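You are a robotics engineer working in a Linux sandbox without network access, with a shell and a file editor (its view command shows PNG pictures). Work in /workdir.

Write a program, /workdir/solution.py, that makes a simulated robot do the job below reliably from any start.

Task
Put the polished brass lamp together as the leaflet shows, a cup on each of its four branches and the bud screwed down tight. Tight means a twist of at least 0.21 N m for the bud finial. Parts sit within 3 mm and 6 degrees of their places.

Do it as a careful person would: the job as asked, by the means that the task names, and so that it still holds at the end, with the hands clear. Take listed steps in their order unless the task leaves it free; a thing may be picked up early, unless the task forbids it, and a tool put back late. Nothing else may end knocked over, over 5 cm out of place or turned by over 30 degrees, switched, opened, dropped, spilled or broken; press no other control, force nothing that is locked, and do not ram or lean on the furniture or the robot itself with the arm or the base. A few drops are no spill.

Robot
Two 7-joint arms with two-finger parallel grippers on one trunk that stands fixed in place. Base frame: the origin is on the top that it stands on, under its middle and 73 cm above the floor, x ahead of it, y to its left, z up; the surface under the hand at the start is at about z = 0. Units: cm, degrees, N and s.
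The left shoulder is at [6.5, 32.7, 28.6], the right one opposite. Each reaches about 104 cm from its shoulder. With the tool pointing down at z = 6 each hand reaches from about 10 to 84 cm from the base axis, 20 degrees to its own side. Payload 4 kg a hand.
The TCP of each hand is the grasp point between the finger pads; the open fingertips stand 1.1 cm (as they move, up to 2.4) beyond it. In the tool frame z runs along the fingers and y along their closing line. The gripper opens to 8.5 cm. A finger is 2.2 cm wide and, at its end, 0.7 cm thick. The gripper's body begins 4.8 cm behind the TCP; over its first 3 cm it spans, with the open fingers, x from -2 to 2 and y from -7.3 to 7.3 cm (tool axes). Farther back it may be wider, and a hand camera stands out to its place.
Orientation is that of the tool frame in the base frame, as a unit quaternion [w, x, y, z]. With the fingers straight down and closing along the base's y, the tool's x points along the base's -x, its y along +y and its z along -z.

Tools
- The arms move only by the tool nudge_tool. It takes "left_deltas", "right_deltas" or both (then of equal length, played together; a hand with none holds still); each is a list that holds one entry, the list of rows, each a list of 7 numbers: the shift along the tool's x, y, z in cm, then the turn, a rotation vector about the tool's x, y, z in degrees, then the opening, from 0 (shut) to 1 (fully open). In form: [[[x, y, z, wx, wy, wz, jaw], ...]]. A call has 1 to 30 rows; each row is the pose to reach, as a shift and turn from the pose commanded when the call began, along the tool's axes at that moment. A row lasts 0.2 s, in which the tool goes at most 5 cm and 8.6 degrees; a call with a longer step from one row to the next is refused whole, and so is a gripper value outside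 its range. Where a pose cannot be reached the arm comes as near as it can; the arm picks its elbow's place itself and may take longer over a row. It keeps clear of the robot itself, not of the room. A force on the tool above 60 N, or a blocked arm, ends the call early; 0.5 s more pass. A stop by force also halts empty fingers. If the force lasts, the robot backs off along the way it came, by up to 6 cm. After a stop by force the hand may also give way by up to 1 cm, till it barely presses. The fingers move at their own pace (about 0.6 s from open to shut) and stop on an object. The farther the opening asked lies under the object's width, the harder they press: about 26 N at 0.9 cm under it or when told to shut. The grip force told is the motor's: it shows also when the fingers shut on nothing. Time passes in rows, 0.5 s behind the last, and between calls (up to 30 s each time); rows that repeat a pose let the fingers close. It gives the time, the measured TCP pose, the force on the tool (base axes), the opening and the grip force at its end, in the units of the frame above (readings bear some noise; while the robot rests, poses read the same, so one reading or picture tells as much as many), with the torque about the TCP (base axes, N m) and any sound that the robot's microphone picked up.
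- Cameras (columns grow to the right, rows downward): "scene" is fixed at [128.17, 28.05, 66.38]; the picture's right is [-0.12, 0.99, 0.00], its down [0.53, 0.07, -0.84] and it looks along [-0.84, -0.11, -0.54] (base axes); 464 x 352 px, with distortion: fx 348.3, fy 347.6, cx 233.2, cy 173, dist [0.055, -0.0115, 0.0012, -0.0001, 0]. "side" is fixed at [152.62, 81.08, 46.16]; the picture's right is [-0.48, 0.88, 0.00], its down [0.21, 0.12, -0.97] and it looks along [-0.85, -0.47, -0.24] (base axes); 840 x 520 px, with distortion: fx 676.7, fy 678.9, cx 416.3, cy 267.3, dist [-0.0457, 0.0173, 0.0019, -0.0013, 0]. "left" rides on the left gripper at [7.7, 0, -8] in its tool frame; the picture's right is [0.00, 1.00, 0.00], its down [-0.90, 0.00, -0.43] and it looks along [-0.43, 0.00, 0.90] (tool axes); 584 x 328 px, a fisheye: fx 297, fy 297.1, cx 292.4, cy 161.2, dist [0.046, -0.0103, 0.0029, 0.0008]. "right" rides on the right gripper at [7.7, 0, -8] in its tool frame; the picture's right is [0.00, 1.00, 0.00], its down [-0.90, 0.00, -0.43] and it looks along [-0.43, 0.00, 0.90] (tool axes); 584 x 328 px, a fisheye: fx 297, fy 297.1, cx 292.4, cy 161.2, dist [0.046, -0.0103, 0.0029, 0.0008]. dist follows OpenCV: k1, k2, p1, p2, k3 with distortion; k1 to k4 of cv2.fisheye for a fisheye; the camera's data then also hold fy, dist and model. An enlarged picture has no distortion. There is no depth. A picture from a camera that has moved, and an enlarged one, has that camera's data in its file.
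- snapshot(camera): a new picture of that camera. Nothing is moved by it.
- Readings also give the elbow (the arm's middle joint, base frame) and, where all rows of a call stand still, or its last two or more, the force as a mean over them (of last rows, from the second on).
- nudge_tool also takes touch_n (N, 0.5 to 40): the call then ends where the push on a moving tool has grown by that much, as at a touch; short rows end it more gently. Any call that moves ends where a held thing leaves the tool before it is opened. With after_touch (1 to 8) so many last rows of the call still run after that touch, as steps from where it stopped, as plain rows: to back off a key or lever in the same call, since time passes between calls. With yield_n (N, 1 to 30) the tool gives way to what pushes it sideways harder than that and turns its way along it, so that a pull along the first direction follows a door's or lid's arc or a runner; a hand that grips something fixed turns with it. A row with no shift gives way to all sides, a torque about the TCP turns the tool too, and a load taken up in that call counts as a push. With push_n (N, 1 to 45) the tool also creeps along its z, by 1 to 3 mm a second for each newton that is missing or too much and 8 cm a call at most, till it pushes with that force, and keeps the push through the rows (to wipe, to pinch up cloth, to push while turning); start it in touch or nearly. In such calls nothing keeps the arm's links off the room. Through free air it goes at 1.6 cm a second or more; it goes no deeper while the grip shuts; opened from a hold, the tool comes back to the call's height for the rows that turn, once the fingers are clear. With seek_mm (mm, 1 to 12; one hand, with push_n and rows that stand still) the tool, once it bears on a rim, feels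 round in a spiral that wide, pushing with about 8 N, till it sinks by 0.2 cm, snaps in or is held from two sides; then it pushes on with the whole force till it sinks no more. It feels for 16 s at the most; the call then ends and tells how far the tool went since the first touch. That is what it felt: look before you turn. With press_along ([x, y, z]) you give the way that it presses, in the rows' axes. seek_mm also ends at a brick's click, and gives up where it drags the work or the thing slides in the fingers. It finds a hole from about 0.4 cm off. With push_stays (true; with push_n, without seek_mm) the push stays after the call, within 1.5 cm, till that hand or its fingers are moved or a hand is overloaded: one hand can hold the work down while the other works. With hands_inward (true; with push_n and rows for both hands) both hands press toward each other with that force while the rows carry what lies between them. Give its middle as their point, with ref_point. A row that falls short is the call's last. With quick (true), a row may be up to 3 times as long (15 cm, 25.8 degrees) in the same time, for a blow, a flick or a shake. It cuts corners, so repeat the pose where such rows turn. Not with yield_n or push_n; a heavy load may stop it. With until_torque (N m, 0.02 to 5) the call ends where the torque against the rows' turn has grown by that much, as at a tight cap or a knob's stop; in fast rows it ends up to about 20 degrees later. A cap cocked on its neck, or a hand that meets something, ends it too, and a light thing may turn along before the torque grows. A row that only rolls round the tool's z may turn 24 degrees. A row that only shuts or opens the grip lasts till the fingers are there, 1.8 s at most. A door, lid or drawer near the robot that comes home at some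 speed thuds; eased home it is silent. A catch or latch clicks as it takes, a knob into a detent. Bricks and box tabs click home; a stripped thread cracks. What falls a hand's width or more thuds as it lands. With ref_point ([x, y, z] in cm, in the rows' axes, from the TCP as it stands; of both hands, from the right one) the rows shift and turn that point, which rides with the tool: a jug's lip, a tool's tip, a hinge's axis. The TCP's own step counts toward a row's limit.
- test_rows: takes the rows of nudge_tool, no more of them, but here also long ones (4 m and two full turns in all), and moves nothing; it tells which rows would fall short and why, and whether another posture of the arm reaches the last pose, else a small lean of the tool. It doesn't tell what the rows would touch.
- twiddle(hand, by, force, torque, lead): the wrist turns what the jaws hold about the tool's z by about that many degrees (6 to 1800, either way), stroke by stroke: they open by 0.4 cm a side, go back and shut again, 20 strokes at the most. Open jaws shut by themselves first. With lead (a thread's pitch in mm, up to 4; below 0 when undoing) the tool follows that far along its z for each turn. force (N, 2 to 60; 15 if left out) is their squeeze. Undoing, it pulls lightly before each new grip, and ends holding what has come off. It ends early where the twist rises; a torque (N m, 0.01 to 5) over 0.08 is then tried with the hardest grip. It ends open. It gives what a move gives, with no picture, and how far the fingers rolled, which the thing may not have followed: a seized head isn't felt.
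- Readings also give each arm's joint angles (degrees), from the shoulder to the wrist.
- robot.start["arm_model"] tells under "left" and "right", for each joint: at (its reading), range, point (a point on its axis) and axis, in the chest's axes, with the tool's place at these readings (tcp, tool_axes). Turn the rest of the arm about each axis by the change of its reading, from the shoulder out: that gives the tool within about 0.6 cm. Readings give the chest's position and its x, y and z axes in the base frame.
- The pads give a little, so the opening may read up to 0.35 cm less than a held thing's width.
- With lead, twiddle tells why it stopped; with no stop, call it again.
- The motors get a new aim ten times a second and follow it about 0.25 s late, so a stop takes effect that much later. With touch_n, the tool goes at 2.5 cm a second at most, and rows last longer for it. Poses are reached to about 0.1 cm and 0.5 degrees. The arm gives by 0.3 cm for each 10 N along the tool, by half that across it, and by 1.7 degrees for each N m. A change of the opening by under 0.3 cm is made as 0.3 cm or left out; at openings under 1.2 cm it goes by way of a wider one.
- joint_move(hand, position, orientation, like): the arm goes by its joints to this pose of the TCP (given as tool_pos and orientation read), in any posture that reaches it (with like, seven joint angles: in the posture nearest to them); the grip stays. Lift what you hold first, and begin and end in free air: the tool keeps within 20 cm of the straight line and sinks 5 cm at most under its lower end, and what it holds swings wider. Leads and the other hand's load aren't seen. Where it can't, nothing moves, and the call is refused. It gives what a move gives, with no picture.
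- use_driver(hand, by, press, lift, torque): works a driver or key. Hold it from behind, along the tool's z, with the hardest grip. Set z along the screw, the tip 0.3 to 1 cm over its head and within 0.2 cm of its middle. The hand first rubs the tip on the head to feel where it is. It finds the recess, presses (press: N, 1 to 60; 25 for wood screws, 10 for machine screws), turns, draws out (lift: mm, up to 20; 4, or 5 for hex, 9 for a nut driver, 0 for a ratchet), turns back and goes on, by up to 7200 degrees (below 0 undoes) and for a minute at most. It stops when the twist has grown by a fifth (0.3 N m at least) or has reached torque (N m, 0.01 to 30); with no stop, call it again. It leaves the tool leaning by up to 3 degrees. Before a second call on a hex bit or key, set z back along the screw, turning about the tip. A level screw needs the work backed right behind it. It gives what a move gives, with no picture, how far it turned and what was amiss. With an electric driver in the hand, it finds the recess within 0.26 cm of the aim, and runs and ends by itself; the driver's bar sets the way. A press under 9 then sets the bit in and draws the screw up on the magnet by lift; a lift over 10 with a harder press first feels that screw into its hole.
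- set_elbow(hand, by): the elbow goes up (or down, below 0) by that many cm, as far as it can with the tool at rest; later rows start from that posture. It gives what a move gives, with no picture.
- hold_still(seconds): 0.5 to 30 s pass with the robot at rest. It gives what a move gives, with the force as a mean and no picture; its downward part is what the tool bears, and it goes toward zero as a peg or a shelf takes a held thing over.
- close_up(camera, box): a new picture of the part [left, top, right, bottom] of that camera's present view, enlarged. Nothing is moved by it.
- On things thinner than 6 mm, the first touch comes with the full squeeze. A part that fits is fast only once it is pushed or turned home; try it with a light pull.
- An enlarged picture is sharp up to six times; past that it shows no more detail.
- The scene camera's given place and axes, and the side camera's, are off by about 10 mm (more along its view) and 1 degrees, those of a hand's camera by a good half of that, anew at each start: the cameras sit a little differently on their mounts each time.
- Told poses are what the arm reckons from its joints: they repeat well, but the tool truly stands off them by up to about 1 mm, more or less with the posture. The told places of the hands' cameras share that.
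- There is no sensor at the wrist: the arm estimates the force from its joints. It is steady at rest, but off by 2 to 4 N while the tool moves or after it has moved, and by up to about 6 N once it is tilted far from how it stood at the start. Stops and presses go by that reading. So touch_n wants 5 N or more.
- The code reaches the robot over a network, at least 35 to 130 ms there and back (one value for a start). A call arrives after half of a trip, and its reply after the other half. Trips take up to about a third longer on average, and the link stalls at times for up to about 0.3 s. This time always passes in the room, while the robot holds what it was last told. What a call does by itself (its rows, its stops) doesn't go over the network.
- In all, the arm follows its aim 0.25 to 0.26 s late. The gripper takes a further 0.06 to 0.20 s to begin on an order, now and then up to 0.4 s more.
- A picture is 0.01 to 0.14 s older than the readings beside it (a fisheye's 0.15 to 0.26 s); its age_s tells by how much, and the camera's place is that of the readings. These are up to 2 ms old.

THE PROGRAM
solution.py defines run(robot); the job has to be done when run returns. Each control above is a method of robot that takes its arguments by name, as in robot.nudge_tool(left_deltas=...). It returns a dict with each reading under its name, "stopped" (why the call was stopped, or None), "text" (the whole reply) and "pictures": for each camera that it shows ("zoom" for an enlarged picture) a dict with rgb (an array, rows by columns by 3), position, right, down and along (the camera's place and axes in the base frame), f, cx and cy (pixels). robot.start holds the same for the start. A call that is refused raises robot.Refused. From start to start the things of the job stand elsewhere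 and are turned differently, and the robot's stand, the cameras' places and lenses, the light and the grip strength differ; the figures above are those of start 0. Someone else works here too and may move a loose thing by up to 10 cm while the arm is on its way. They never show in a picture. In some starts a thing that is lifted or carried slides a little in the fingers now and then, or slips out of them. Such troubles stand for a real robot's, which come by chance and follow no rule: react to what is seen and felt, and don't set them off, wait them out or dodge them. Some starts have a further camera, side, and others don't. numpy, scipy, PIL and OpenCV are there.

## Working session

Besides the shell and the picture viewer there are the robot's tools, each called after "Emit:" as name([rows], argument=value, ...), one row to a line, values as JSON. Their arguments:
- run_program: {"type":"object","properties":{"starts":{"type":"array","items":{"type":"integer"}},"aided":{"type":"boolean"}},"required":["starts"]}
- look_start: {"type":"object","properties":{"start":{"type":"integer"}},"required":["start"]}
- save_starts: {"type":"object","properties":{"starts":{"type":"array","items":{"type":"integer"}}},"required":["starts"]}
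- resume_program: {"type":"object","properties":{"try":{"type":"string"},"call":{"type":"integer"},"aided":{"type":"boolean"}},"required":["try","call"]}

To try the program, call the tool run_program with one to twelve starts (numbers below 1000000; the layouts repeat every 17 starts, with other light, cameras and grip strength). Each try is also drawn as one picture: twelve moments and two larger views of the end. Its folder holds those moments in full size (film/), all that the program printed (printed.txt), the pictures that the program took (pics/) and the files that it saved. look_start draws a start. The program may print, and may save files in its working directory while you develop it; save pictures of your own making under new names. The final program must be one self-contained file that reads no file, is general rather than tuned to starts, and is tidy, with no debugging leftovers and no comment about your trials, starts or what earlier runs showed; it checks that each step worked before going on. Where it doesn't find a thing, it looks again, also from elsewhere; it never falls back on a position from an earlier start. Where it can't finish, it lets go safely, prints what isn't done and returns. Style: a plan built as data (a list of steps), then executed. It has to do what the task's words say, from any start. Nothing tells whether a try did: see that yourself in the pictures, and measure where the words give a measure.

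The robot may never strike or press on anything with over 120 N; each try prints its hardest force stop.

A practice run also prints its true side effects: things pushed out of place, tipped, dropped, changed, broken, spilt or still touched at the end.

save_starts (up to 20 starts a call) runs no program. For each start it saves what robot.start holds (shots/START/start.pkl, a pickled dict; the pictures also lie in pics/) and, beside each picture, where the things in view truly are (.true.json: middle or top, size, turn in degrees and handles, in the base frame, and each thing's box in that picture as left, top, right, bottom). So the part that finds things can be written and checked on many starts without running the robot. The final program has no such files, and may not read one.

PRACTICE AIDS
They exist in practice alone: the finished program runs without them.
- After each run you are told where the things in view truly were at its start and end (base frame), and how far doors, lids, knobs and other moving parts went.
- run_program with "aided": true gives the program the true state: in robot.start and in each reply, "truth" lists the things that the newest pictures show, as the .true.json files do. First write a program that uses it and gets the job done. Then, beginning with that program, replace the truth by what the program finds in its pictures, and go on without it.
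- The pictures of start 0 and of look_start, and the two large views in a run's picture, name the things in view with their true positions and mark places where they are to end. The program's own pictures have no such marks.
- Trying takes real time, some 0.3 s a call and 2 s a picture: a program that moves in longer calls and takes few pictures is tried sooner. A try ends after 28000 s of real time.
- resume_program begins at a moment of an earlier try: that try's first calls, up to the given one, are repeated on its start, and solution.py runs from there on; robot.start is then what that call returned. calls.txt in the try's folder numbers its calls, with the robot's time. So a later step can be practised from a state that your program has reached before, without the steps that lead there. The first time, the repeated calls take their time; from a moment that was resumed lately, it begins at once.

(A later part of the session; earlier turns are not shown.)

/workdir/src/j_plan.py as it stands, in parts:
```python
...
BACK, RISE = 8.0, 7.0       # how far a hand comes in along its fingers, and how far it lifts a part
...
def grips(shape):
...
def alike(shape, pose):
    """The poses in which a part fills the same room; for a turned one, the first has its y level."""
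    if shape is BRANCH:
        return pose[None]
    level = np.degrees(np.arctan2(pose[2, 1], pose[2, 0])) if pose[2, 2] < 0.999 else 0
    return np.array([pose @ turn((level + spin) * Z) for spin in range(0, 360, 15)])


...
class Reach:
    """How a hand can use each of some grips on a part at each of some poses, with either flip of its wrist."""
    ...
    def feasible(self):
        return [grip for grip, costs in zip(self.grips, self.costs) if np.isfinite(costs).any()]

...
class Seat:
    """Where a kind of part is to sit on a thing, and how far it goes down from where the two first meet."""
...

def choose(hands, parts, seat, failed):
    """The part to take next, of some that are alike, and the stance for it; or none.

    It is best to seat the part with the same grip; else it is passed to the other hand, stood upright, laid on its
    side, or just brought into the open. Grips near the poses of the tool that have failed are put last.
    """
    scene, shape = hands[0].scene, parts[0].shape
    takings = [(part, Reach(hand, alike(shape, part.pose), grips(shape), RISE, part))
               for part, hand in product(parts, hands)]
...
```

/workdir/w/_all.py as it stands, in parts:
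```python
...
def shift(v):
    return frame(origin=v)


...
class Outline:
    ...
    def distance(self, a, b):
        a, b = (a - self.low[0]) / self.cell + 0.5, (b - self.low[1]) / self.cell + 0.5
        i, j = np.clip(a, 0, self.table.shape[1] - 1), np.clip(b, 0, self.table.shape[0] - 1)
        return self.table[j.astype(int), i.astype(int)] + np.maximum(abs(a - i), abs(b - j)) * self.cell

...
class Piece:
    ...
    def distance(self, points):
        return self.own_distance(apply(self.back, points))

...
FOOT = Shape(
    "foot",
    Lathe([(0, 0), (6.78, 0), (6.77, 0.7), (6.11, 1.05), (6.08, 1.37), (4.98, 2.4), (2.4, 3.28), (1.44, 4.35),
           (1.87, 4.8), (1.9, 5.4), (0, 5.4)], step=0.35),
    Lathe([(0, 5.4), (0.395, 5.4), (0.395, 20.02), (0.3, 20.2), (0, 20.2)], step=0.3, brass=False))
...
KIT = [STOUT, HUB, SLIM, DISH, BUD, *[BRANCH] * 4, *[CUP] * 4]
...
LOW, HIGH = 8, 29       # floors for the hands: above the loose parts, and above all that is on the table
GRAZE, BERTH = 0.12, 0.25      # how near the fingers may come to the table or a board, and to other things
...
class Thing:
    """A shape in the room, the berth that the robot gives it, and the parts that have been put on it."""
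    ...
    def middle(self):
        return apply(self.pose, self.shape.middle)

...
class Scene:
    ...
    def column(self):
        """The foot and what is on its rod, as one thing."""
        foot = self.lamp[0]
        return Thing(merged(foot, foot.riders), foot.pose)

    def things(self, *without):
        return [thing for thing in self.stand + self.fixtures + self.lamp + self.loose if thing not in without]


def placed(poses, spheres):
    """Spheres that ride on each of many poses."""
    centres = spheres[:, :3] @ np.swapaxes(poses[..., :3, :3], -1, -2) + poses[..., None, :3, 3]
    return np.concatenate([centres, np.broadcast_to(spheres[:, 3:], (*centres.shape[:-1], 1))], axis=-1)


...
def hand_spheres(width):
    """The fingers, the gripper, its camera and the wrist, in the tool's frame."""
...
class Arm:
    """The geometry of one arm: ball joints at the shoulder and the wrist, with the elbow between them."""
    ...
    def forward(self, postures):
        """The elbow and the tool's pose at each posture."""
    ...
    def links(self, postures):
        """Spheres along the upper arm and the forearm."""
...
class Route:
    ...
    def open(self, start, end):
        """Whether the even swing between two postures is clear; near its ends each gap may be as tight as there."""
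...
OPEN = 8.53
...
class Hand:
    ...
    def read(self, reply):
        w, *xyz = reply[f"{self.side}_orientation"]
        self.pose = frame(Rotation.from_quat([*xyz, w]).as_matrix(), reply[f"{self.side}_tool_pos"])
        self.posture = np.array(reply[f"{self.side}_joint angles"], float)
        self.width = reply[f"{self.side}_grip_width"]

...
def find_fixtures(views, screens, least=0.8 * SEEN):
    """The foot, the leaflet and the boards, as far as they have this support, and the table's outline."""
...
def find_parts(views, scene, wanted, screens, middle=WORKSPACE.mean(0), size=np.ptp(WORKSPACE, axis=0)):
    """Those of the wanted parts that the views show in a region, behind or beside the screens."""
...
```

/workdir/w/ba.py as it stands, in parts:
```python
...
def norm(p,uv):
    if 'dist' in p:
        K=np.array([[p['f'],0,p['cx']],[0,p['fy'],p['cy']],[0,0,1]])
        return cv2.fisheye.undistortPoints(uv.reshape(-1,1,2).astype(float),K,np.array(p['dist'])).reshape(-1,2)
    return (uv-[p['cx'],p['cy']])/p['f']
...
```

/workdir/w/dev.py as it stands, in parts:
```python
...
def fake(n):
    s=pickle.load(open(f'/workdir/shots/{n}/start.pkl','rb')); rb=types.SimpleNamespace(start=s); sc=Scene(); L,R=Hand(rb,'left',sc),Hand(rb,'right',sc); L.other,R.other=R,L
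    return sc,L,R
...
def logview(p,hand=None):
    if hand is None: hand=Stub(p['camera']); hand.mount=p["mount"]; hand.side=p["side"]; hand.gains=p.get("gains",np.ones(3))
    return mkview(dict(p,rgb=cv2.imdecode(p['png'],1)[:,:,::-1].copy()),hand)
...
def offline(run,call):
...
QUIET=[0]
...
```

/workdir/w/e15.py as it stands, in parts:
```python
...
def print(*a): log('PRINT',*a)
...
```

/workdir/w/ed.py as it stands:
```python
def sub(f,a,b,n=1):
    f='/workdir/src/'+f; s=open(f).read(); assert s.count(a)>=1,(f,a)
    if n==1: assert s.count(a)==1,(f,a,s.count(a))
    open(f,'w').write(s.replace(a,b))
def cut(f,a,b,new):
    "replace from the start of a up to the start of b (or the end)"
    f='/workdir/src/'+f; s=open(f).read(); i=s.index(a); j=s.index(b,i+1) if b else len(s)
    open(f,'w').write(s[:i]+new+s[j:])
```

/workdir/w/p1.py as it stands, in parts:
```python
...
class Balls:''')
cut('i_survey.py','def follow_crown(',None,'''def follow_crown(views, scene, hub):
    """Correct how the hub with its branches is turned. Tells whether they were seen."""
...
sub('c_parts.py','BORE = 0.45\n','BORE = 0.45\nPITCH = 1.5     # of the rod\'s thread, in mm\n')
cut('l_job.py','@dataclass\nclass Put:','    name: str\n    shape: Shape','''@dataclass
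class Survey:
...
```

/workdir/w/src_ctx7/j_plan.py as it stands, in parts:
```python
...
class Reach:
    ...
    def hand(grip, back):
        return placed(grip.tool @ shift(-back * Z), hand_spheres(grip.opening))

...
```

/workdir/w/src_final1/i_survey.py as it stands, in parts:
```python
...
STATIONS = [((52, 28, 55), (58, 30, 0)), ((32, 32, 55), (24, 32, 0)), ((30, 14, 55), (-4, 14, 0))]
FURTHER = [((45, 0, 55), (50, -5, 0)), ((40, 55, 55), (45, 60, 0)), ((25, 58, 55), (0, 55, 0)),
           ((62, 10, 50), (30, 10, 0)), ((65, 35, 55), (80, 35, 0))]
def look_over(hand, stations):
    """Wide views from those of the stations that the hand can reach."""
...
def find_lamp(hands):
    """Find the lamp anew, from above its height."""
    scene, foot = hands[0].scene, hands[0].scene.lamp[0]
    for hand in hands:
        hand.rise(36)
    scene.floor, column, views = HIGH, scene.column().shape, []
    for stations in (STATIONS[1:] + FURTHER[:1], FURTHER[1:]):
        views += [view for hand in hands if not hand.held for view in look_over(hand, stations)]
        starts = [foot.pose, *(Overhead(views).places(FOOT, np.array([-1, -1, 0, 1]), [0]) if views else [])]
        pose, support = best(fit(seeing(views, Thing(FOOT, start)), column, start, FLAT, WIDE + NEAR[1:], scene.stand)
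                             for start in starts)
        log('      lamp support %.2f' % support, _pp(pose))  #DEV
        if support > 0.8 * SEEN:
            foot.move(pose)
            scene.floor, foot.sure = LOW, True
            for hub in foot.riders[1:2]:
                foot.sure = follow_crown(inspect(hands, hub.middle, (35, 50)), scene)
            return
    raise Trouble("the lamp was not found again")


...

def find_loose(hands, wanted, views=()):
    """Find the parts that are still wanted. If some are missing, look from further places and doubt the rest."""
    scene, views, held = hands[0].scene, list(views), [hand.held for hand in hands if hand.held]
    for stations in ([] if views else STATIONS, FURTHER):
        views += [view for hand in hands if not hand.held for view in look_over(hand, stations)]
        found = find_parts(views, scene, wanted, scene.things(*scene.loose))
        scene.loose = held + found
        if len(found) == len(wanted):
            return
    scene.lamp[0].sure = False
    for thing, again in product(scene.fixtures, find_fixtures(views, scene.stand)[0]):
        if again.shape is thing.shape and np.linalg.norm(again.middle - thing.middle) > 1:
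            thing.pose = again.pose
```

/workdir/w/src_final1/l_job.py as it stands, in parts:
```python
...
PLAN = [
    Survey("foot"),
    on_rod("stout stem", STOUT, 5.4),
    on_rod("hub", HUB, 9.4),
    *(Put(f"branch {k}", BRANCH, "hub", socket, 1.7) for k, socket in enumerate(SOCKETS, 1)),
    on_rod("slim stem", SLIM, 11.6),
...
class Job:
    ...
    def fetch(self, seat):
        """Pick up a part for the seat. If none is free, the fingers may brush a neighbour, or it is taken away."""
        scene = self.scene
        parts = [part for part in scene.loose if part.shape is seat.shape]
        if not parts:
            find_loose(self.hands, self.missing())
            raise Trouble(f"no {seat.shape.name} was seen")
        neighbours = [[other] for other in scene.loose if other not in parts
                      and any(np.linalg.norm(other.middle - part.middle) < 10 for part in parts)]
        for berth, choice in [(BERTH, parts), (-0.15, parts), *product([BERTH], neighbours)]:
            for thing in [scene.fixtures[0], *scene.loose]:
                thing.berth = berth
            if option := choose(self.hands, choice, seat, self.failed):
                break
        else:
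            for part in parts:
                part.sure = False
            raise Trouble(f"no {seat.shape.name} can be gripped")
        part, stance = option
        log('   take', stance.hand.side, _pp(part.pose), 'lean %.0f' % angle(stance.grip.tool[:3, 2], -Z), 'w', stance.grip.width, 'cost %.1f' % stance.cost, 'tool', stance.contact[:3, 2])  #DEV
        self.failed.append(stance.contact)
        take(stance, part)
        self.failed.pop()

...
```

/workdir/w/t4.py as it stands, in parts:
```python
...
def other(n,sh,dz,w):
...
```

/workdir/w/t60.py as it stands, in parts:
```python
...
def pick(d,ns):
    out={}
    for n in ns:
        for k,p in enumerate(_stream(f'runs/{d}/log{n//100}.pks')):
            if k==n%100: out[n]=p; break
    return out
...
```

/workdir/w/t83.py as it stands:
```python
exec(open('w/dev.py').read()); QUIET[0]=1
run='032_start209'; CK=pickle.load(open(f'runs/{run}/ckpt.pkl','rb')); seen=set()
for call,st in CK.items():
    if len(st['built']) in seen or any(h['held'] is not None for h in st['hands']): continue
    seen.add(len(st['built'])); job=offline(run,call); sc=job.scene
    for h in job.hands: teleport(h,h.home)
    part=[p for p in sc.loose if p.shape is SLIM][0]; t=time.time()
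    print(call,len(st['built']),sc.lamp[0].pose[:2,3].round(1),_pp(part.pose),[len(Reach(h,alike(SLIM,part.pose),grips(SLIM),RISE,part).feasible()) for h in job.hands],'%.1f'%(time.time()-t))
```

```bash
cd /workdir; sed -i 's/    part=\[p for p in sc.loose if p.shape is SLIM\]\[0\]; t=time.time()/    print([p.shape.name[:4] for p in sc.loose]); part=([p for p in sc.loose if p.shape is SLIM] or [Thing(SLIM,P0)])[0]; P0=part.pose; t=time.time()/' w/t83.py; OMP_NUM_THREADS=1 python w/t83.py; grep -a -v "joint\|nudge" runs/032_start209/trace.txt | sed -n 12,32p | cut -c1-420
```

```text
['hub', 'slim', 'bran', 'cup', 'cup', 'cup', 'bran', 'stou', 'dish', 'cup', 'bran', 'bud', 'bran']
66 1 [20.9 -5.6] (15.06 -24.89 1.18) z[-0.99 -0.10 0.04] x[-0.04 -0.00 -1.00] [79, 34] 0.8
['hub', 'bud', 'bran']
277 2 [ 14.2 -12.8] (15.06 -24.89 1.18) z[-0.99 -0.10 0.04] x[-0.04 -0.00 -1.00] [77, 32] 0.5
['bud', 'bran']
317 3 [ 14.2 -12.7] (15.06 -24.89 1.18) z[-0.99 -0.10 0.04] x[-0.04 -0.00 -1.00] [71, 36] 0.5
['bud']
377 4 [ 14.2 -12.8] (15.06 -24.89 1.18) z[-0.99 -0.10 0.04] x[-0.04 -0.00 -1.00] [70, 34] 0.5
['cup', 'bran', 'cup', 'cup', 'dish', 'bran', 'cup', 'slim', 'bud']
474 5 [ 14.2 -12.8] (15.10 -24.84 1.20) z[-0.99 -0.10 0.03] x[-0.03 0.00 -1.00] [67, 32] 0.6
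['cup', 'cup', 'cup', 'dish', 'bran', 'cup', 'slim', 'bud']
513 6 [ 14.3 -12.8] (15.10 -24.84 1.20) z[-0.99 -0.10 0.03] x[-0.03 0.00 -1.00] [0, 0] 0.5
['cup', 'cup', 'cup', 'dish', 'cup', 'slim', 'bud']
607 7 [ 14.2 -12.8] (15.10 -24.84 1.20) z[-0.99 -0.10 0.03] x[-0.03 0.00 -1.00] [0, 0] 0.5
STEP stout stem
CHECKPOINT 66
      fixture foot [0.51]
      fixture leaflet [0.33]
      fixture parts board [0.38 0.38]
      fixture branch board [0.44 0.44 0.25 0.24]
   take left (38.88 -24.36 0.80) z[0.00 0.00 1.00] x[1.00 0.00 -0.00] lean 60 w 4.25 cost 2.1 tool [-0.43 -0.75 -0.5 ]
      locate stout stem [ 0.02 -0.01 -0.01  0.07 -0.1   0.  ] support 0.62 brass 0.95 [ 38.9  -24.37   0.79] v 34
      locate stout stem [-0.01 -0.02 -0.03  0.09 -0.13 -0.  ] support 0.61 brass 0.95 [ 38.89 -24.39   0.77] v 35
      measure 1 stout stem [-0.02 -0.   -0.03 -0.13  0.21 -0.23] support 0.60 [ 38.84 -24.33   7.75] v 36
DROP stout stem (44.98 19.01 14.75) z[0.00 -0.46 -0.89] x[0.77 -0.56 0.29]
PRINT stout stem: the stout stem has left the fingers
TROUBLE the stout stem has left the fingers
CHECKPOINT 192
      lamp support 0.54 (14.17 -12.80 -0.03) z[0.00 -0.00 1.00] x[1.00 -0.00 -0.00]
   take right (44.40 11.53 2.09) z[0.09 1.00 0.00] x[0.00 0.00 -1.00] lean 75 w 4.25 cost 4.4 tool [-0.02 -0.26 -0.97]
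      locate stout stem [ 0.1   0.09 -0.03 -0.26  0.43 -0.  ] support 0.63 brass 0.95 [44.31 11.51  2.  ] v 45
      locate stout stem [ 0.11  0.01 -0.   -0.05 -0.05 -0.  ] support 0.60 brass 0.96 [44.3  11.51  1.99] v 46
      measure 1 stout stem [ 0.03 -0.1   0.09 -0.1   0.12 -0.38] support 0.56 [44.25 11.51  9.01] v 47
CHECKPOINT 252
      measure 1 stout stem [-0.03  0.05  0.02  0.19  0.08  0.69] support 0.61 [ 14.23 -12.81  23.65] v 48
```

```bash
cd /workdir; cat w/t60.py; awk '/CHECKPOINT 66/{f=1} f&&n<34{print;n++}' runs/032_start209/trace.txt | cut -c1-190; python w/t60.py 032_start209 12 13 14 15 16 17 18 19 20 21 22 23
```

```text
exec(open('w/dev.py').read())
def pick(d,ns):
    out={}
    for n in ns:
        for k,p in enumerate(_stream(f'runs/{d}/log{n//100}.pks')):
            if k==n%100: out[n]=p; break
    return out
if __name__=='__main__':
    d=sys.argv[1]; ns=list(map(int,sys.argv[2:])); P=pick(d,ns); ims=[]
    for n in ns:
        v=logview(P[n]); im=v.rgb[:,:,::-1].copy(); k=440/max(im.shape[:2]); im=cv2.resize(im,None,fx=k,fy=k,interpolation=cv2.INTER_AREA); cv2.putText(im,str(n),(5,20),0,.6,(0,0,255),2); ims.append(im)
    tile(ims,3)
CHECKPOINT 66
   #67 149s/254 joint l q [59, 25, -5, 102, -40, 49, 134] dq 5  -> [14.09, -17.09, 22.03] F [-7.2, -5.6, 6.4] w 8.51 
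   #70 155s/261 joint l q [54, 57, 3, 52, -43, 90, 60] dq 3  -> [24.73, -25.77, 19.47] F [-0.7, -0.1, 0.0] w 8.51 
   #73 166s/277 joint l q [16, -5, 3, 94, 10, 60, -15] dq 3  -> [49.54, 27.7, 44.71] F [-1.2, -1.2, -0.3] w 8.51 
   #79 170s/282 joint l q [6, -26, 0, 100, 2, 89, -7] dq 0  -> [27.03, 31.34, 45.68] F [-0.4, -0.8, 0.0] w 8.51 
   #85 174s/288 joint l q [44, -4, -2, 78, -5, 110, -47] dq 2  -> [21.78, 13.28, 48.4] F [-0.2, -1.0, -2.3] w 8.51 
   #91 181s/297 joint l q [-46, -4, 3, 83, 0, 102, 49] dq 3  -> [23.97, 54.0, 45.97] F [1.1, -1.6, -1.6] w 8.51 
   #92 185s/301 joint r q [6, -5, -5, 95, 8, 60, -12] dq 5  -> [49.2, -28.73, 44.13] F [0.6, -2.0, 0.6] w 8.51 
   #98 189s/307 joint r q [3, -26, 0, 101, 1, 89, -3] dq 0  -> [26.49, -32.47, 45.15] F [1.2, -1.1, -0.4] w 8.51 
   #104 193s/314 joint r q [44, -5, 0, 80, -5, 110, -46] dq 1  -> [21.07, -14.41, 48.12] F [0.6, -1.5, 0.1] w 8.51 
   #110 230s/376 joint r q [-41, -4, 8, 83, 0, 102, 49] dq 8  -> [23.96, -53.99, 45.96] F [1.0, -0.5, -0.4] w 8.51 
   #111 233s/379 joint l q [4, 3, 1, 80, 12, 87, -6] dq 1  -> [44.81, 36.68, 44.68] F [-1.0, -0.2, 0.2] w 8.51 
   #112 237s/382 joint l q [55, 9, -2, 78, 24, 72, -63] dq 2  -> [42.38, -1.65, 44.9] F [-1.5, -0.2, 0.2] w 8.51 
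   #118 245s/392 joint l q [-50, -8, 2, 96, -22, 70, 57] dq 2  -> [37.35, 55.25, 44.72] F [-1.1, -0.5, 0.7] w 8.51 
   #124 249s/398 joint l q [-60, -4, 7, 79, -2, 107, 65] dq 7  -> [17.67, 56.92, 47.42] F [-1.8, -1.1, -0.1] w 8.51 
   #130 254s/406 joint l q [-4, 10, -2, 84, -2, 46, 3] dq 2  -> [64.28, 34.31, 44.44] F [-0.3, -0.1, -0.3] w 8.51 
   #136 259s/413 joint l q [-44, -4, 4, 83, 0, 102, 49] dq 5  -> [23.98, 53.95, 46.02] F [-1.8, -0.3, -3.2] w 8.51 
   #137 263s/416 joint r q [7, 2, 3, 82, 12, 87, -7] dq 1  -> [44.26, -36.7, 44.35] F [0.8, -2.0, 0.4] w 8.51 
   #138 266s/418 joint r q [53, 8, -5, 80, 24, 72, -62] dq 5  -> [41.96, 0.57, 44.12] F [1.6, -1.6, 0.5] w 8.51 
   #144 275s/427 joint r q [-55, -7, -1, 96, -22, 70, 59] dq 1  -> [36.97, -56.43, 44.22] F [1.1, -0.3, 0.7] w 8.51 
   #150 279s/433 joint r q [-59, -3, 8, 80, -1, 106, 67] dq 9  -> [16.99, -57.94, 47.05] F [1.0, 0.2, -0.6] w 8.51 
   #156 284s/440 joint r q [-6, 10, -2, 85, -2, 46, 4] dq 2  -> [63.96, -35.4, 43.74] F [0.5, -1.2, 2.3] w 8.51 
      fixture foot [0.51]
      fixture leaflet [0.33]
      fixture parts board [0.38 0.38]
      fixture branch board [0.44 0.44 0.25 0.24]
   #162 319s/517 joint r q [64, 35, 0, 85, -4, 28, -34] dq 0  -> [34.69, 28.5, 20.95] F [1.2, -1.3, 1.5] w 8.51 
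   #165 326s/523 joint r q [87, 33, 31, 108, 83, -24, -25] dq 5  -> [28.14, 26.53, 18.88] F [0.9, 0.1, 1.1] w 8.51 
   #168 330s/528 joint r q [58, 24, 17, 114, 61, 11, -43] dq 3  -> [51.75, 1.4, 20.99] F [0.9, -0.2, 1.4] w 8.51 
   #169 333s/530 joint r q [29, 14, 1, 120, 45, 47, -67] dq 1  -> [45.91, -29.63, 21.35] F [1.0, -0.4, 0.2] w 8.51 
   #172 339s/536 joint r q [-40, 46, 2, 76, -28, 93, -156] dq 2  -> [46.38, -48.91, 18.85] F [1.3, 0.0, 0.4] w 8.51 
   take left (38.88 -24.36 0.80) z[0.00 0.00 1.00] x[1.00 0.00 -0.00] lean 60 w 4.25 cost 2.1 tool [-0.43 -0.75 -0.5 ]
   #175 356s/559 joint r q [-51, -4, -1, 82, 0, 102, 50] dq 2  -> [23.97, -54.04, 45.98] F [0.0, -0.4, 0.1] w 8.51 
   #176 357s/561 nudge l [0.0, 0.0, 0.0, 0.0, 0.0, 0.0, 0.68]  -> [24.01, 53.98, 46.0] F [-2.3, 0.1, -3.4] w 5.84 
```

View /workdir/w/m.png

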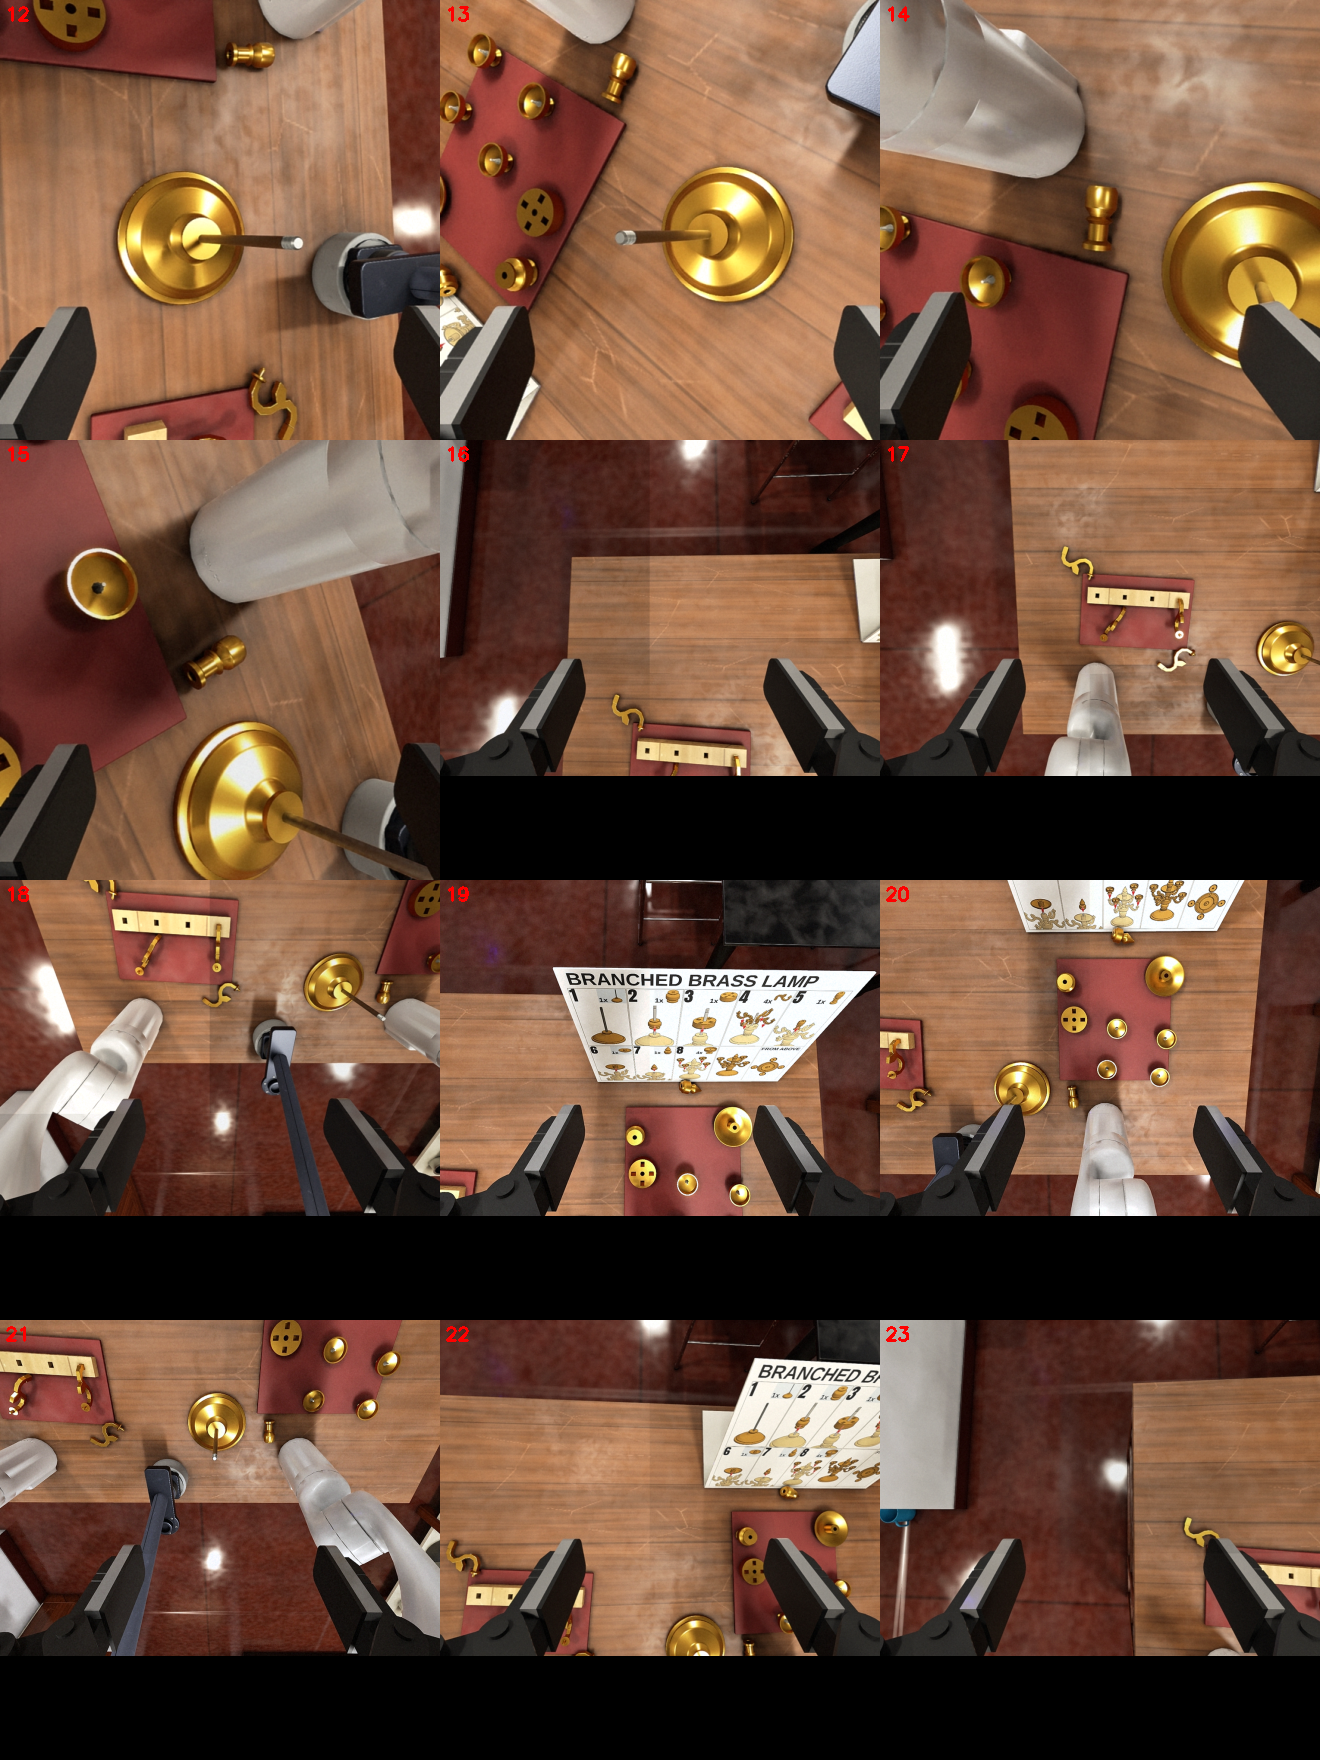

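```bash
cd /workdir; cat > w/t84.py <<'EOF'
exec(open('w/t60.py').read().split("if __name__")[0])
P=pick('032_start209',[13,14]); sc,L,R=fake(0)
print(P[13]['side'],P[13]['q'],P[14]['side'],P[14]['q'])
arm=Arm('left')
for name,xy in (('old',(20.9,-5.6)),('new',(14.2,-12.9))):
    foot=Thing(FOOT,shift((*xy,0)),0); out=[]
    for s in np.linspace(0,1,21):
        q=P[13]['q']*(1-s)+P[14]['q']*s; T=arm.forward(q)[1]; sp=np.concatenate([placed(T,hand_spheres(OPEN)),arm.links(q)])
        out.append((foot.distance(sp[:,:3])-sp[:,3]).min())
    print(name,np.round(out,1))
EOF
python w/t84.py; python - <<'EOF'
import cv2,numpy as np,glob
fs=sorted(glob.glob('/workdir/runs/031_start209/film/*'))
print(len(fs)); ims=[cv2.resize(cv2.imread(f),(464,352)) for f in fs if f.endswith('png') or f.endswith('jpg')][:12]
cv2.imwrite('/workdir/w/m.png',np.vstack([np.hstack([ims[k] for k in (0,3,4)]),np.hstack([ims[k] for k in (5,8,11)])]))
EOF
```

```text
left [ 30.2  -6.1  -4.5 126.5 -43.4  55.9 142.4] left [ 58.9  25.3  -4.9 101.6 -39.3  49.2 134.3]
old [11.1 11.  10.6  9.9  9.1  8.2  7.4  6.5  6.   5.7  5.1  4.7  4.5  4.6  4.7  5.   4.9  4.3  5.2  5.1  5.9]
new [13.2 12.5 12.  11.6 11.1 10.8 10.2  9.9  9.3  8.9  8.5  8.1  7.6  7.1  6.1  4.9  3.5  2.3  1.1  0.1 -0.1]
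12
```

View /workdir/w/m.png

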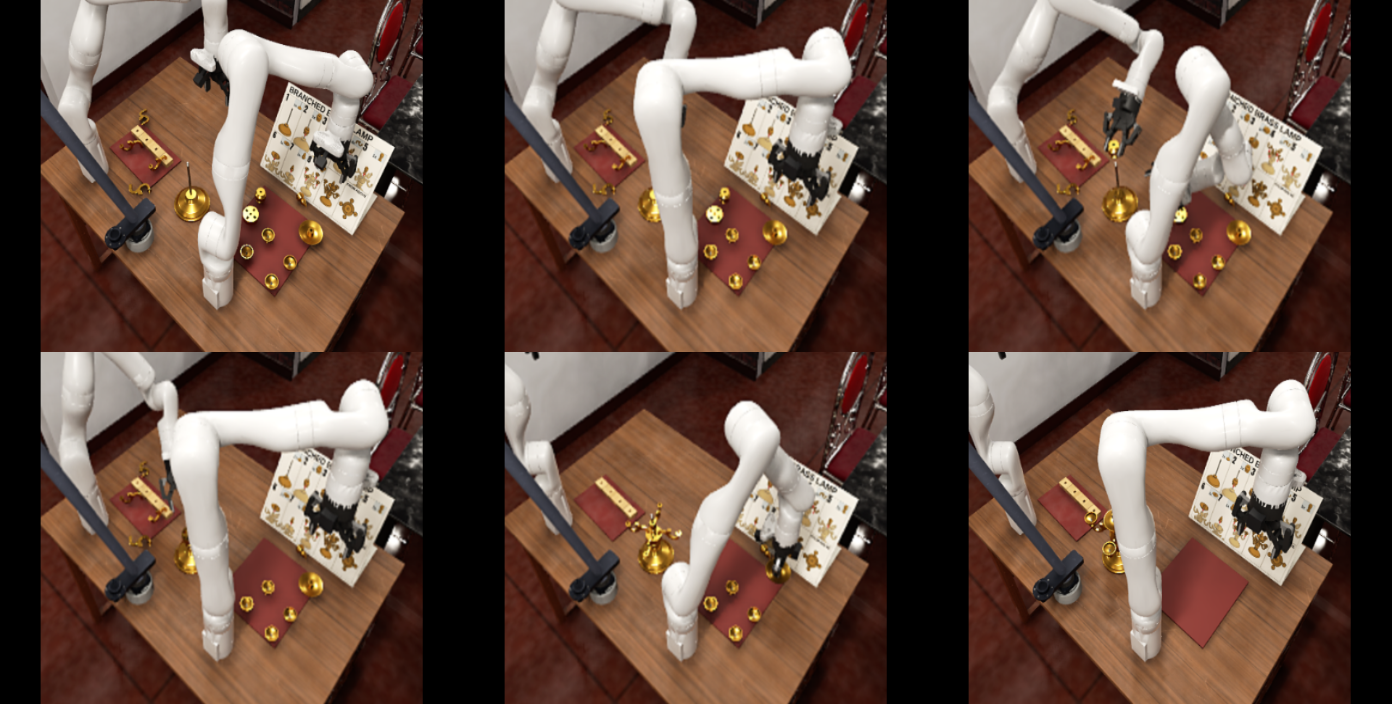

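```bash
cd /workdir; cat > w/p9.py <<'EOF'
exec(open('w/ed.py').read())
f='i_survey.py'
cut(f,'def find_loose(hands, wanted, views=()):',None,'''def find_loose(hands, wanted, views=()):
    """Find the parts that are still wanted. If some are missing, look from further places and doubt the rest."""
    scene, views, held = hands[0].scene, list(views), [hand.held for hand in hands if hand.held]

    def search():
        scene.loose = held + find_parts(views, scene, wanted, scene.things(*scene.loose))
        return len(scene.loose) == len(held) + len(wanted)

    for stations in ([] if views else STATIONS, FURTHER):
        views += [view for hand in hands if not hand.held for view in look_over(hand, stations)]
        if search():
            return
    for thing, again in product(scene.fixtures, find_fixtures(views, scene.stand)[0]):
        if again.shape is thing.shape and np.linalg.norm(again.middle - thing.middle) > 1:
            thing.pose = again.pose
    find_lamp(hands)
    search()


''')
sub(f,'    scene.floor, column, views = HIGH, scene.column().shape, []','    scene.floor, foot.sure, column, views = HIGH, False, scene.column().shape, []')
f='j_plan.py'
sub(f,'''def choose(hands, parts, seat, failed):''','''def hemmed_in(hands, seat):
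    """The loose parts near a seat that no hand could grip once it is taken."""
    scene, coming = hands[0].scene, Thing(seat.shape, seat.pose)
    scene.lamp.append(coming)
    parts = [part for part in scene.loose if np.linalg.norm((part.middle - coming.middle)[:2]) < 15 and not any(
        Reach(hand, alike(part.shape, part.pose), grips(part.shape), RISE, part).feasible() for hand in hands)]
    scene.lamp.remove(coming)
    return parts


def choose(hands, parts, seat, failed):''')
f='l_job.py'
sub(f,'''        """Pick up a part for the seat. If none is free, the fingers may brush a neighbour, or it is taken away."""
''','''        """Pick up a part for the seat, but first any part that it would hem in.

        If none is free, the fingers may brush a neighbour, or that is taken away.
        """
''')
sub(f,'''        neighbours = [[other] for other in scene.loose if other not in parts
                      and any(np.linalg.norm(other.middle - part.middle) < 10 for part in parts)]
        for berth, choice in [(BERTH, parts), (-0.15, parts), *product([BERTH], neighbours)]:
''','''        urgent = [(BERTH, [other]) for other in hemmed_in(self.hands, seat)]
        neighbours = [(BERTH, [other]) for other in scene.loose if other not in parts
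                      and any(np.linalg.norm(other.middle - part.middle) < 10 for part in parts)]
        for berth, choice in [*urgent, (BERTH, parts), (-0.15, parts), *neighbours]:
''')
EOF
python w/p9.py; cat > w/t85.py <<'EOF'
exec(open('w/t60.py').read().split("if __name__")[0]); QUIET[0]=1
run='032_start209'; CK=pickle.load(open(f'runs/{run}/ckpt.pkl','rb'))
job=offline(run,252); sc=job.scene; P=pick(run,range(16,30)); V=[logview(P[n]) for n in range(16,30) if P[n]['png'] is not None and logview(P[n]).size[0]>700]
print(len(V),[ (p.shape.name,p.middle.round(1)) for p in find_parts(V,sc,KIT,sc.things(*sc.loose))])
for run in sorted(os.path.basename(d) for d in glob.glob('runs/03[02]_*')):
    CK=pickle.load(open(f'runs/{run}/ckpt.pkl','rb')); seen=set(); out=[]; t=time.time()
    for call,st in list(CK.items())[::-1]:
        todo=[s for s in PLAN if s.name not in st['built']]
        if not todo or todo[0].name in seen or not isinstance(todo[0],Put) or any(h['held'] is not None for h in st['hands']): continue
        step=todo[0]; seen.add(step.name); job=offline(run,call)
        H=hemmed_in(job.hands,Seat(step.shape,job.built[step.on],step.at,step.depth))
        if H: out.append((step.name,[(p.shape.name,p.middle.round().tolist()) for p in H]))
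    print(run,out[::-1],'%.0fs'%(time.time()-t),flush=True)
EOF
OMP_NUM_THREADS=1 python w/t85.py
```

```text
14 [('hub', array([ 30.9, -26. ,   1.9])), ('branch', array([34.4, 37. ,  1.2])), ('bud', array([ 48.7, -36.9,   1.2])), ('stout stem', array([ 38.9, -24.4,   2.8])), ('cup', array([ 29. , -35.5,   2.2])), ('cup', array([ 19.7, -33.3,   2.2])), ('dish', array([ 40.4, -45.9,   2. ])), ('cup', array([ 26.7, -46.5,   2.2])), ('slim stem', array([ 12.6, -25.1,   1.3])), ('branch', array([11.8, 13.4,  0.9])), ('cup', array([ 18.1, -45.3,   2.2])), ('branch', array([22.3, 14.3,  3.3])), ('branch', array([20.7, 29. ,  2.7]))]
030_start102 [] 1s
030_start103 [] 1s
030_start105 [] 0s
030_start106 [] 0s
030_start108 [] 0s
030_start126 [] 4s
030_start51013 [] 2s
030_start700003 [] 0s
030_start700016 [] 3s
032_start204 [] 0s
032_start205 [] 0s
032_start206 [] 1s
032_start207 [] 0s
032_start208 [] 0s
032_start209 [('branch 3', [('slim stem', [13.0, -25.0, 1.0])]), ('branch 4', [('slim stem', [13.0, -25.0, 1.0])]), ('slim stem', [('slim stem', [13.0, -25.0, 1.0])])] 2s
032_start210 [] 0s
032_start211 [] 3s
```

```bash
cd /workdir; for r in 211 208 205 210; do echo == $r; grep -a -v "joint\|nudge\|locate foot\|locate branch\|locate hub\|CHECKPOINT" runs/032_start$r/trace.txt | awk '/STEP cup 1/{f=1} f' | grep -a -B7 -A4 "TROUBLE the cup has shifted\|TROUBLE the cup is not" | cut -c1-170; done; echo; grep -a -B14 -A8 "TROUBLE the right arm has no way home" runs/032_start208/trace.txt | cut -c1-200;  grep -a -B8 -A5 "TROUBLE the left arm has no way" runs/032_start204/trace.txt | cut -c1-200
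```

```text
== 211
      locate cup [ 0.02 -0.   -0.01  0.04 -0.01 -0.  ] support 0.64 brass 0.98 [54.1   9.02  2.82] v 193
      measure 1 cup [ 0.04  0.02 -0.04  0.06  0.37  0.11] support 0.62 [54.09  9.02  9.81] v 194
      measure 1 cup [ 0.01 -0.01  0.06  0.02 -0.1   0.04] support 0.59 [44.3   4.89  8.85] v 195
      locate cup [ 0.18 -0.15 -0.04 -5.47 -3.26 -0.03] support 0.31 brass 0.90 [44.23  4.76  1.22] v 196
   take left (44.23 4.76 1.22) z[0.48 0.82 0.31] x[-0.67 0.57 -0.47] lean 15 w 4.3 cost 2.6 tool [-0.42 -0.72 -0.55]
      locate cup [ 0.17 -0.13  0.13 -7.51 -4.13  0.07] support 0.66 brass 0.87 [44.25  4.96  1.07] v 197
PRINT cup 4: the cup has shifted
TROUBLE the cup has shifted
   take left (44.25 4.96 1.05) z[0.45 0.77 0.45] x[-0.64 0.63 -0.45] lean 15 w 4.3 cost 2.2 tool [-0.37 -0.65 -0.67]
      locate cup [-0.03 -0.04 -0.   -0.1  -0.11 -0.02] support 0.70 brass 0.88 [44.3   4.94  1.03] v 198
      locate cup [ 0.01 -0.01  0.03 -0.11 -0.05  0.01] support 0.66 brass 0.86 [44.31  4.98  1.05] v 199
      measure 1 cup [ 0.01 -0.04  0.   -0.28  0.03 -0.07] support 0.56 [44.28  4.94  7.99] v 200
== 208
      home? [ 0.02 -0.04]
   seated [ 0.  0.  0.  0. -0.  0.]
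STEP cup 2
   take left (21.06 -45.50 0.80) z[0.00 0.00 1.00] x[1.00 0.00 -0.00] lean 30 w 4.3 cost 2.1 tool [ 0.   -0.5  -0.87]
      locate cup [-0.08 -0.05 -0.02 -0.11 -0.11 -0.  ] support 0.75 brass 0.88 [ 20.97 -45.55   0.78] v 187
      locate cup [ 0.   -0.   -0.02 -0.15 -0.13  0.  ] support 0.38 brass 0.00 [ 20.97 -45.55   0.78] v 188
PRINT cup 2: the cup has shifted
TROUBLE the cup has shifted
   take right (27.40 -49.00 0.80) z[-0.00 -0.00 1.00] x[1.00 -0.00 0.00] lean 15 w 4.3 cost 1.6 tool [-0.18  0.18 -0.97]
      locate cup [ 0.04  0.01 -0.02  0.15  0.15  0.  ] support 0.64 brass 0.84 [ 27.44 -48.99   0.78] v 191
      locate cup [ 0.   -0.01  0.01  0.06  0.11  0.  ] support 0.62 brass 0.73 [ 27.45 -49.     0.81] v 192
PRINT cup 2: the cup has left the fingers
== 205
STEP cup 1
   take left (29.20 -25.34 0.80) z[0.00 0.00 1.00] x[1.00 -0.00 -0.00] lean 0 w 4.3 cost 0.6 tool [-0. -0. -1.]
      locate cup [-0.02 -0.    0.02  0.43  0.16 -0.  ] support 0.64 brass 0.85 [ 29.17 -25.34   0.82] v 168
      locate cup [-0.    0.01  0.02  0.44  0.16 -0.  ] support 0.33 brass 0.00 [ 29.17 -25.34   0.82] v 169
PRINT cup 1: the cup has shifted
TROUBLE the cup has shifted
   take left (33.83 -18.08 0.80) z[0.00 -0.00 1.00] x[1.00 -0.00 -0.00] lean 0 w 4.3 cost 0.5 tool [-0.  0. -1.]
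      locate cup [-0.01 -0.05 -0.    0.01  0.26  0.  ] support 0.61 brass 0.83 [ 33.82 -18.12   0.8 ] v 172
      locate cup [ 0.02 -0.01  0.04  0.07 -0.06  0.  ] support 0.57 brass 0.82 [ 33.85 -18.13   0.84] v 173
      measure 1 cup [-0.    0.03 -0.05  0.24 -0.49  0.  ] support 0.59 [ 33.85 -18.17   7.84] v 174
--
   take left (15.46 -28.88 1.02) z[-0.89 0.00 0.46] x[-0.46 0.00 -0.89] lean 90 w 4.3 cost 9.4 tool [-0.46  0.   -0.89]
      locate cup [ 0.01 -0.01  0.01  0.07  0.5  -0.03] support 0.67 brass 0.93 [ 15.44 -28.87   1.02] v 205
      locate cup [ 0.    0.01 -0.02 -0.02 -0.04  0.01] support 0.65 brass 0.91 [ 15.45 -28.88   1.03] v 206
      measure 1 cup [-0.    0.03 -0.06  0.   -0.27 -0.69] support 0.65 [ 15.47 -28.85   8.06] v 207
      measure 1 cup [ 0.01 -0.01  0.02  0.   -0.05 -0.02] support 0.64 [48.73 10.82  8.92] v 208
      locate cup [-0.02  0.02  0.04 -2.05  0.93  0.38] support 0.09 brass 0.77 [48.69 10.85  1.74] v 209
PRINT cup 4: the cup is not where it was
TROUBLE the cup is not where it was
   take right (48.83 10.64 1.05) z[-0.44 0.77 0.45] x[-0.23 0.39 -0.89] lean 30 w 4.3 cost 4.4 tool [ 0.27 -0.47 -0.84]
      locate cup [-0.02 -0.04 -0.04  0.23  0.27 -0.11] support 0.66 brass 0.89 [48.89 10.63  1.05] v 212
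      locate cup [ 0.01  0.01 -0.01  0.04 -0.   -0.02] support 0.64 brass 0.88 [48.88 10.62  1.04] v 213
      measure 1 cup [-0.05  0.08  0.01  0.4   0.26  0.23] support 0.65 [48.93 10.64  8.01] v 214
== 210
   take left (48.87 2.91 2.81) z[0.01 0.00 -1.00] x[-1.00 0.00 -0.01] lean 135 w 2.4 cost 30.3 tool [ 0.61  0.37 -0.7 ]
      locate cup [ 0.06 -0.02  0.11  0.18  0.29  0.01] support 0.65 brass 0.88 [48.82  2.89  2.7 ] v 186
      locate cup [ 0.01  0.02  0.1  -0.07 -0.   -0.  ] support 0.54 brass 0.78 [48.81  2.91  2.71] v 187
      measure 1 cup [ 0.09  0.03  0.07  0.09 -0.2  -0.09] support 0.66 [48.8  2.9  9.7] v 188
      measure 1 cup [ 0.1  -0.05  0.12 -1.19 -5.85  1.08] support 0.71 [48.71 10.06  8.83] v 189
      locate cup [-0.01  0.21 -0.38  4.13  3.74  0.42] support 0.21 brass 0.76 [48.8  10.58  1.14] v 190
PRINT cup 4: the cup is not where it was
TROUBLE the cup is not where it was
   take left (48.63 10.15 0.99) z[-0.41 -0.78 0.48] x[-0.24 -0.41 -0.88] lean 15 w 4.3 cost 2.0 tool [ 0.34  0.64 -0.69]
      locate cup [ 0.11 -0.04 -0.06  0.3   0.17 -0.15] support 0.72 brass 0.87 [48.6  10.18  0.87] v 193
      locate cup [ 0.12 -0.01 -0.06 -0.04 -0.22  0.02] support 0.68 brass 0.86 [48.59 10.18  0.87] v 194
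      measure 1 cup [0.03 0.04 0.06 0.13 0.05 0.03] support 0.64 [48.51 10.25  7.92] v 195

   #372 667s/1032 nudge l [0.39, -0.12, 1.17, -0.08, 0.93, 0.51, 0.0]  -> [23.95, -19.96, 17.17] F [0.5, 1.0, 0.8] w 0.81 
   #373 668s/1034 nudge l [0.05, 0.05, -0.01, 0.0, 0.0, 0.0, 0.0]  -> [23.85, -19.94, 17.09] F [0.6, 0.8, 2.1] w 0.81 
   #374 668s/1035 nudge l [-0.04, 0.0, 0.01, 0.0, 0.0, 0.0, 0.0]  -> [23.86, -19.94, 17.1] F [0.6, 0.8, 2.1] w 0.81 
   #375 673s/1047 nudge l [0.66, -0.02, 3.23, -0.0, 0.0, -0.0, 0.0] {'touch_n': 6} -> [23.88, -19.93, 14.73] F [-1.2, 0.3, 1.1] w 0.81 stopped in row 22 (left hand): TOUCH; 
      short 0.01
      locate hub [-0.04 -0.14  0.03 -0.    0.01  0.01] support 0.50 brass 0.92 [ 28.34 -18.84   9.45] v 92
      locate branch [ 0.   -0.03  0.01  0.14  0.05  0.35] support 0.28 brass 0.83 [ 26.49 -19.14  11.64] v 92
      home? [0.03 0.02]
   #377 675s/1050 nudge l [0.0, 0.0, 0.0, 0.0, 0.0, 0.0, 0.27]  -> [23.92, -19.9, 14.74] F [-1.0, -1.0, 1.1] w 2.24 
   #378 676s/1052 nudge l [0.0, 0.0, -8.0, 0.0, 0.0, 0.0, 0.27]  -> [22.28, -20.27, 22.58] F [0.4, 0.9, 1.1] w 2.24 
      locate hub [-0.03 -0.11  0.05 -0.03  0.02 -0.  ] support 0.45 brass 0.94 [ 28.33 -18.81   9.48] v 93
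      locate branch [ 0.01  0.01 -0.05 -0.06  0.4  -0.49] support 0.42 brass 0.85 [ 26.5  -19.17  11.58] v 93
      home? [ 0.01 -0.05]
PRINT branch 3: the right arm has no way home
TROUBLE the right arm has no way home
CHECKPOINT 379
   take right (26.50 -19.16 11.63) z[0.00 0.00 1.00] x[-0.97 -0.25 0.00] lean 90 w 4.06 cost 15.2 tool [-0.25  0.97 -0.  ]
   #380 684s/1066 joint l q [79, 23, -1, 74, 6, 88, 66] dq 0  -> [17.53, -10.13, 32.85] F [-0.5, 0.6, 0.6] w 2.24 
   #381 688s/1070 joint l q [17, 9, 3, 78, 3, 95, 59] dq 3  -> [41.89, 25.16, 40.48] F [-0.1, 0.0, 0.0] w 2.24 
   #382 691s/1074 joint l q [-43, -4, 6, 82, 0, 102, 49] dq 6  -> [23.98, 54.04, 45.99] F [0.6, 0.5, 0.6] w 2.24 
   #383 692s/1075 nudge r [0.0, 0.0, 0.0, 0.0, 0.0, 0.0, 0.67]  -> [40.87, -11.3, 20.76] F [0.5, 0.4, -1.6] w 5.72 
   #384 698s/1080 joint r q [-29, 40, -22, 92, -4, 90, -12] dq 1  -> [36.04, -34.44, 19.37] F [2.3, 2.8, -2.0] w 5.72 
   #385 702s/1086 joint r q [-44, 68, 2, 115, -30, 88, -98] dq 2  -> [24.32, -29.8, 12.83] F [1.8, 2.1, -3.3] w 5.72 
   #237 446s/663 joint r q [-45, -6, -12, 93, 101, -29, -50] dq 1  -> [59.83, -48.64, 70.69] F [2.1, -2.8, 1.4] w 8.53 
   #238 450s/667 joint r q [-42, -6, -1, 88, 52, 37, -1] dq 6  -> [37.31, -78.42, 66.31] F [2.2, -1.7, 2.9] w 8.53 
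   #239 454s/670 joint r q [-44, -4, 5, 83, 1, 102, 49] dq 6  -> [24.0, -54.01, 45.98] F [0.4, 1.5, 0.8] w 8.53 
   seated [0. 0. 0. 0. 0. 0.]
STEP branch 2
CHECKPOINT 239
   take left (7.32 -10.02 2.53) z[-0.13 -0.14 0.98] x[-0.70 -0.69 -0.19] lean 10 w 0.7 cost 4.1 tool [ 0.25  0.25 -0.94]
PRINT branch 2: the left arm has no way to its grip
TROUBLE the left arm has no way to its grip
CHECKPOINT 239
   take left (7.32 -10.02 2.53) z[-0.13 -0.14 0.98] x[-0.70 -0.69 -0.19] lean 20 w 0.7 cost 5.1 tool [ 0.36  0.36 -0.86]
   #240 463s/684 joint l q [100, 8, -7, 84, 27, 99, 55] dq 7  -> [10.03, -1.33, 42.0] F [2.3, 0.3, -1.3] w 2.24 
   #241 466s/687 joint l q [95, 58, -23, 62, 31, 93, 16] dq 0  -> [1.19, -16.11, 10.57] F [-0.2, 0.6, -0.9] w 2.24 
      locate branch [-0.02  0.07  0.13  0.79  0.51  0.51] support 0.59 brass 0.90 [  7.37 -10.07   2.66] v 62
```

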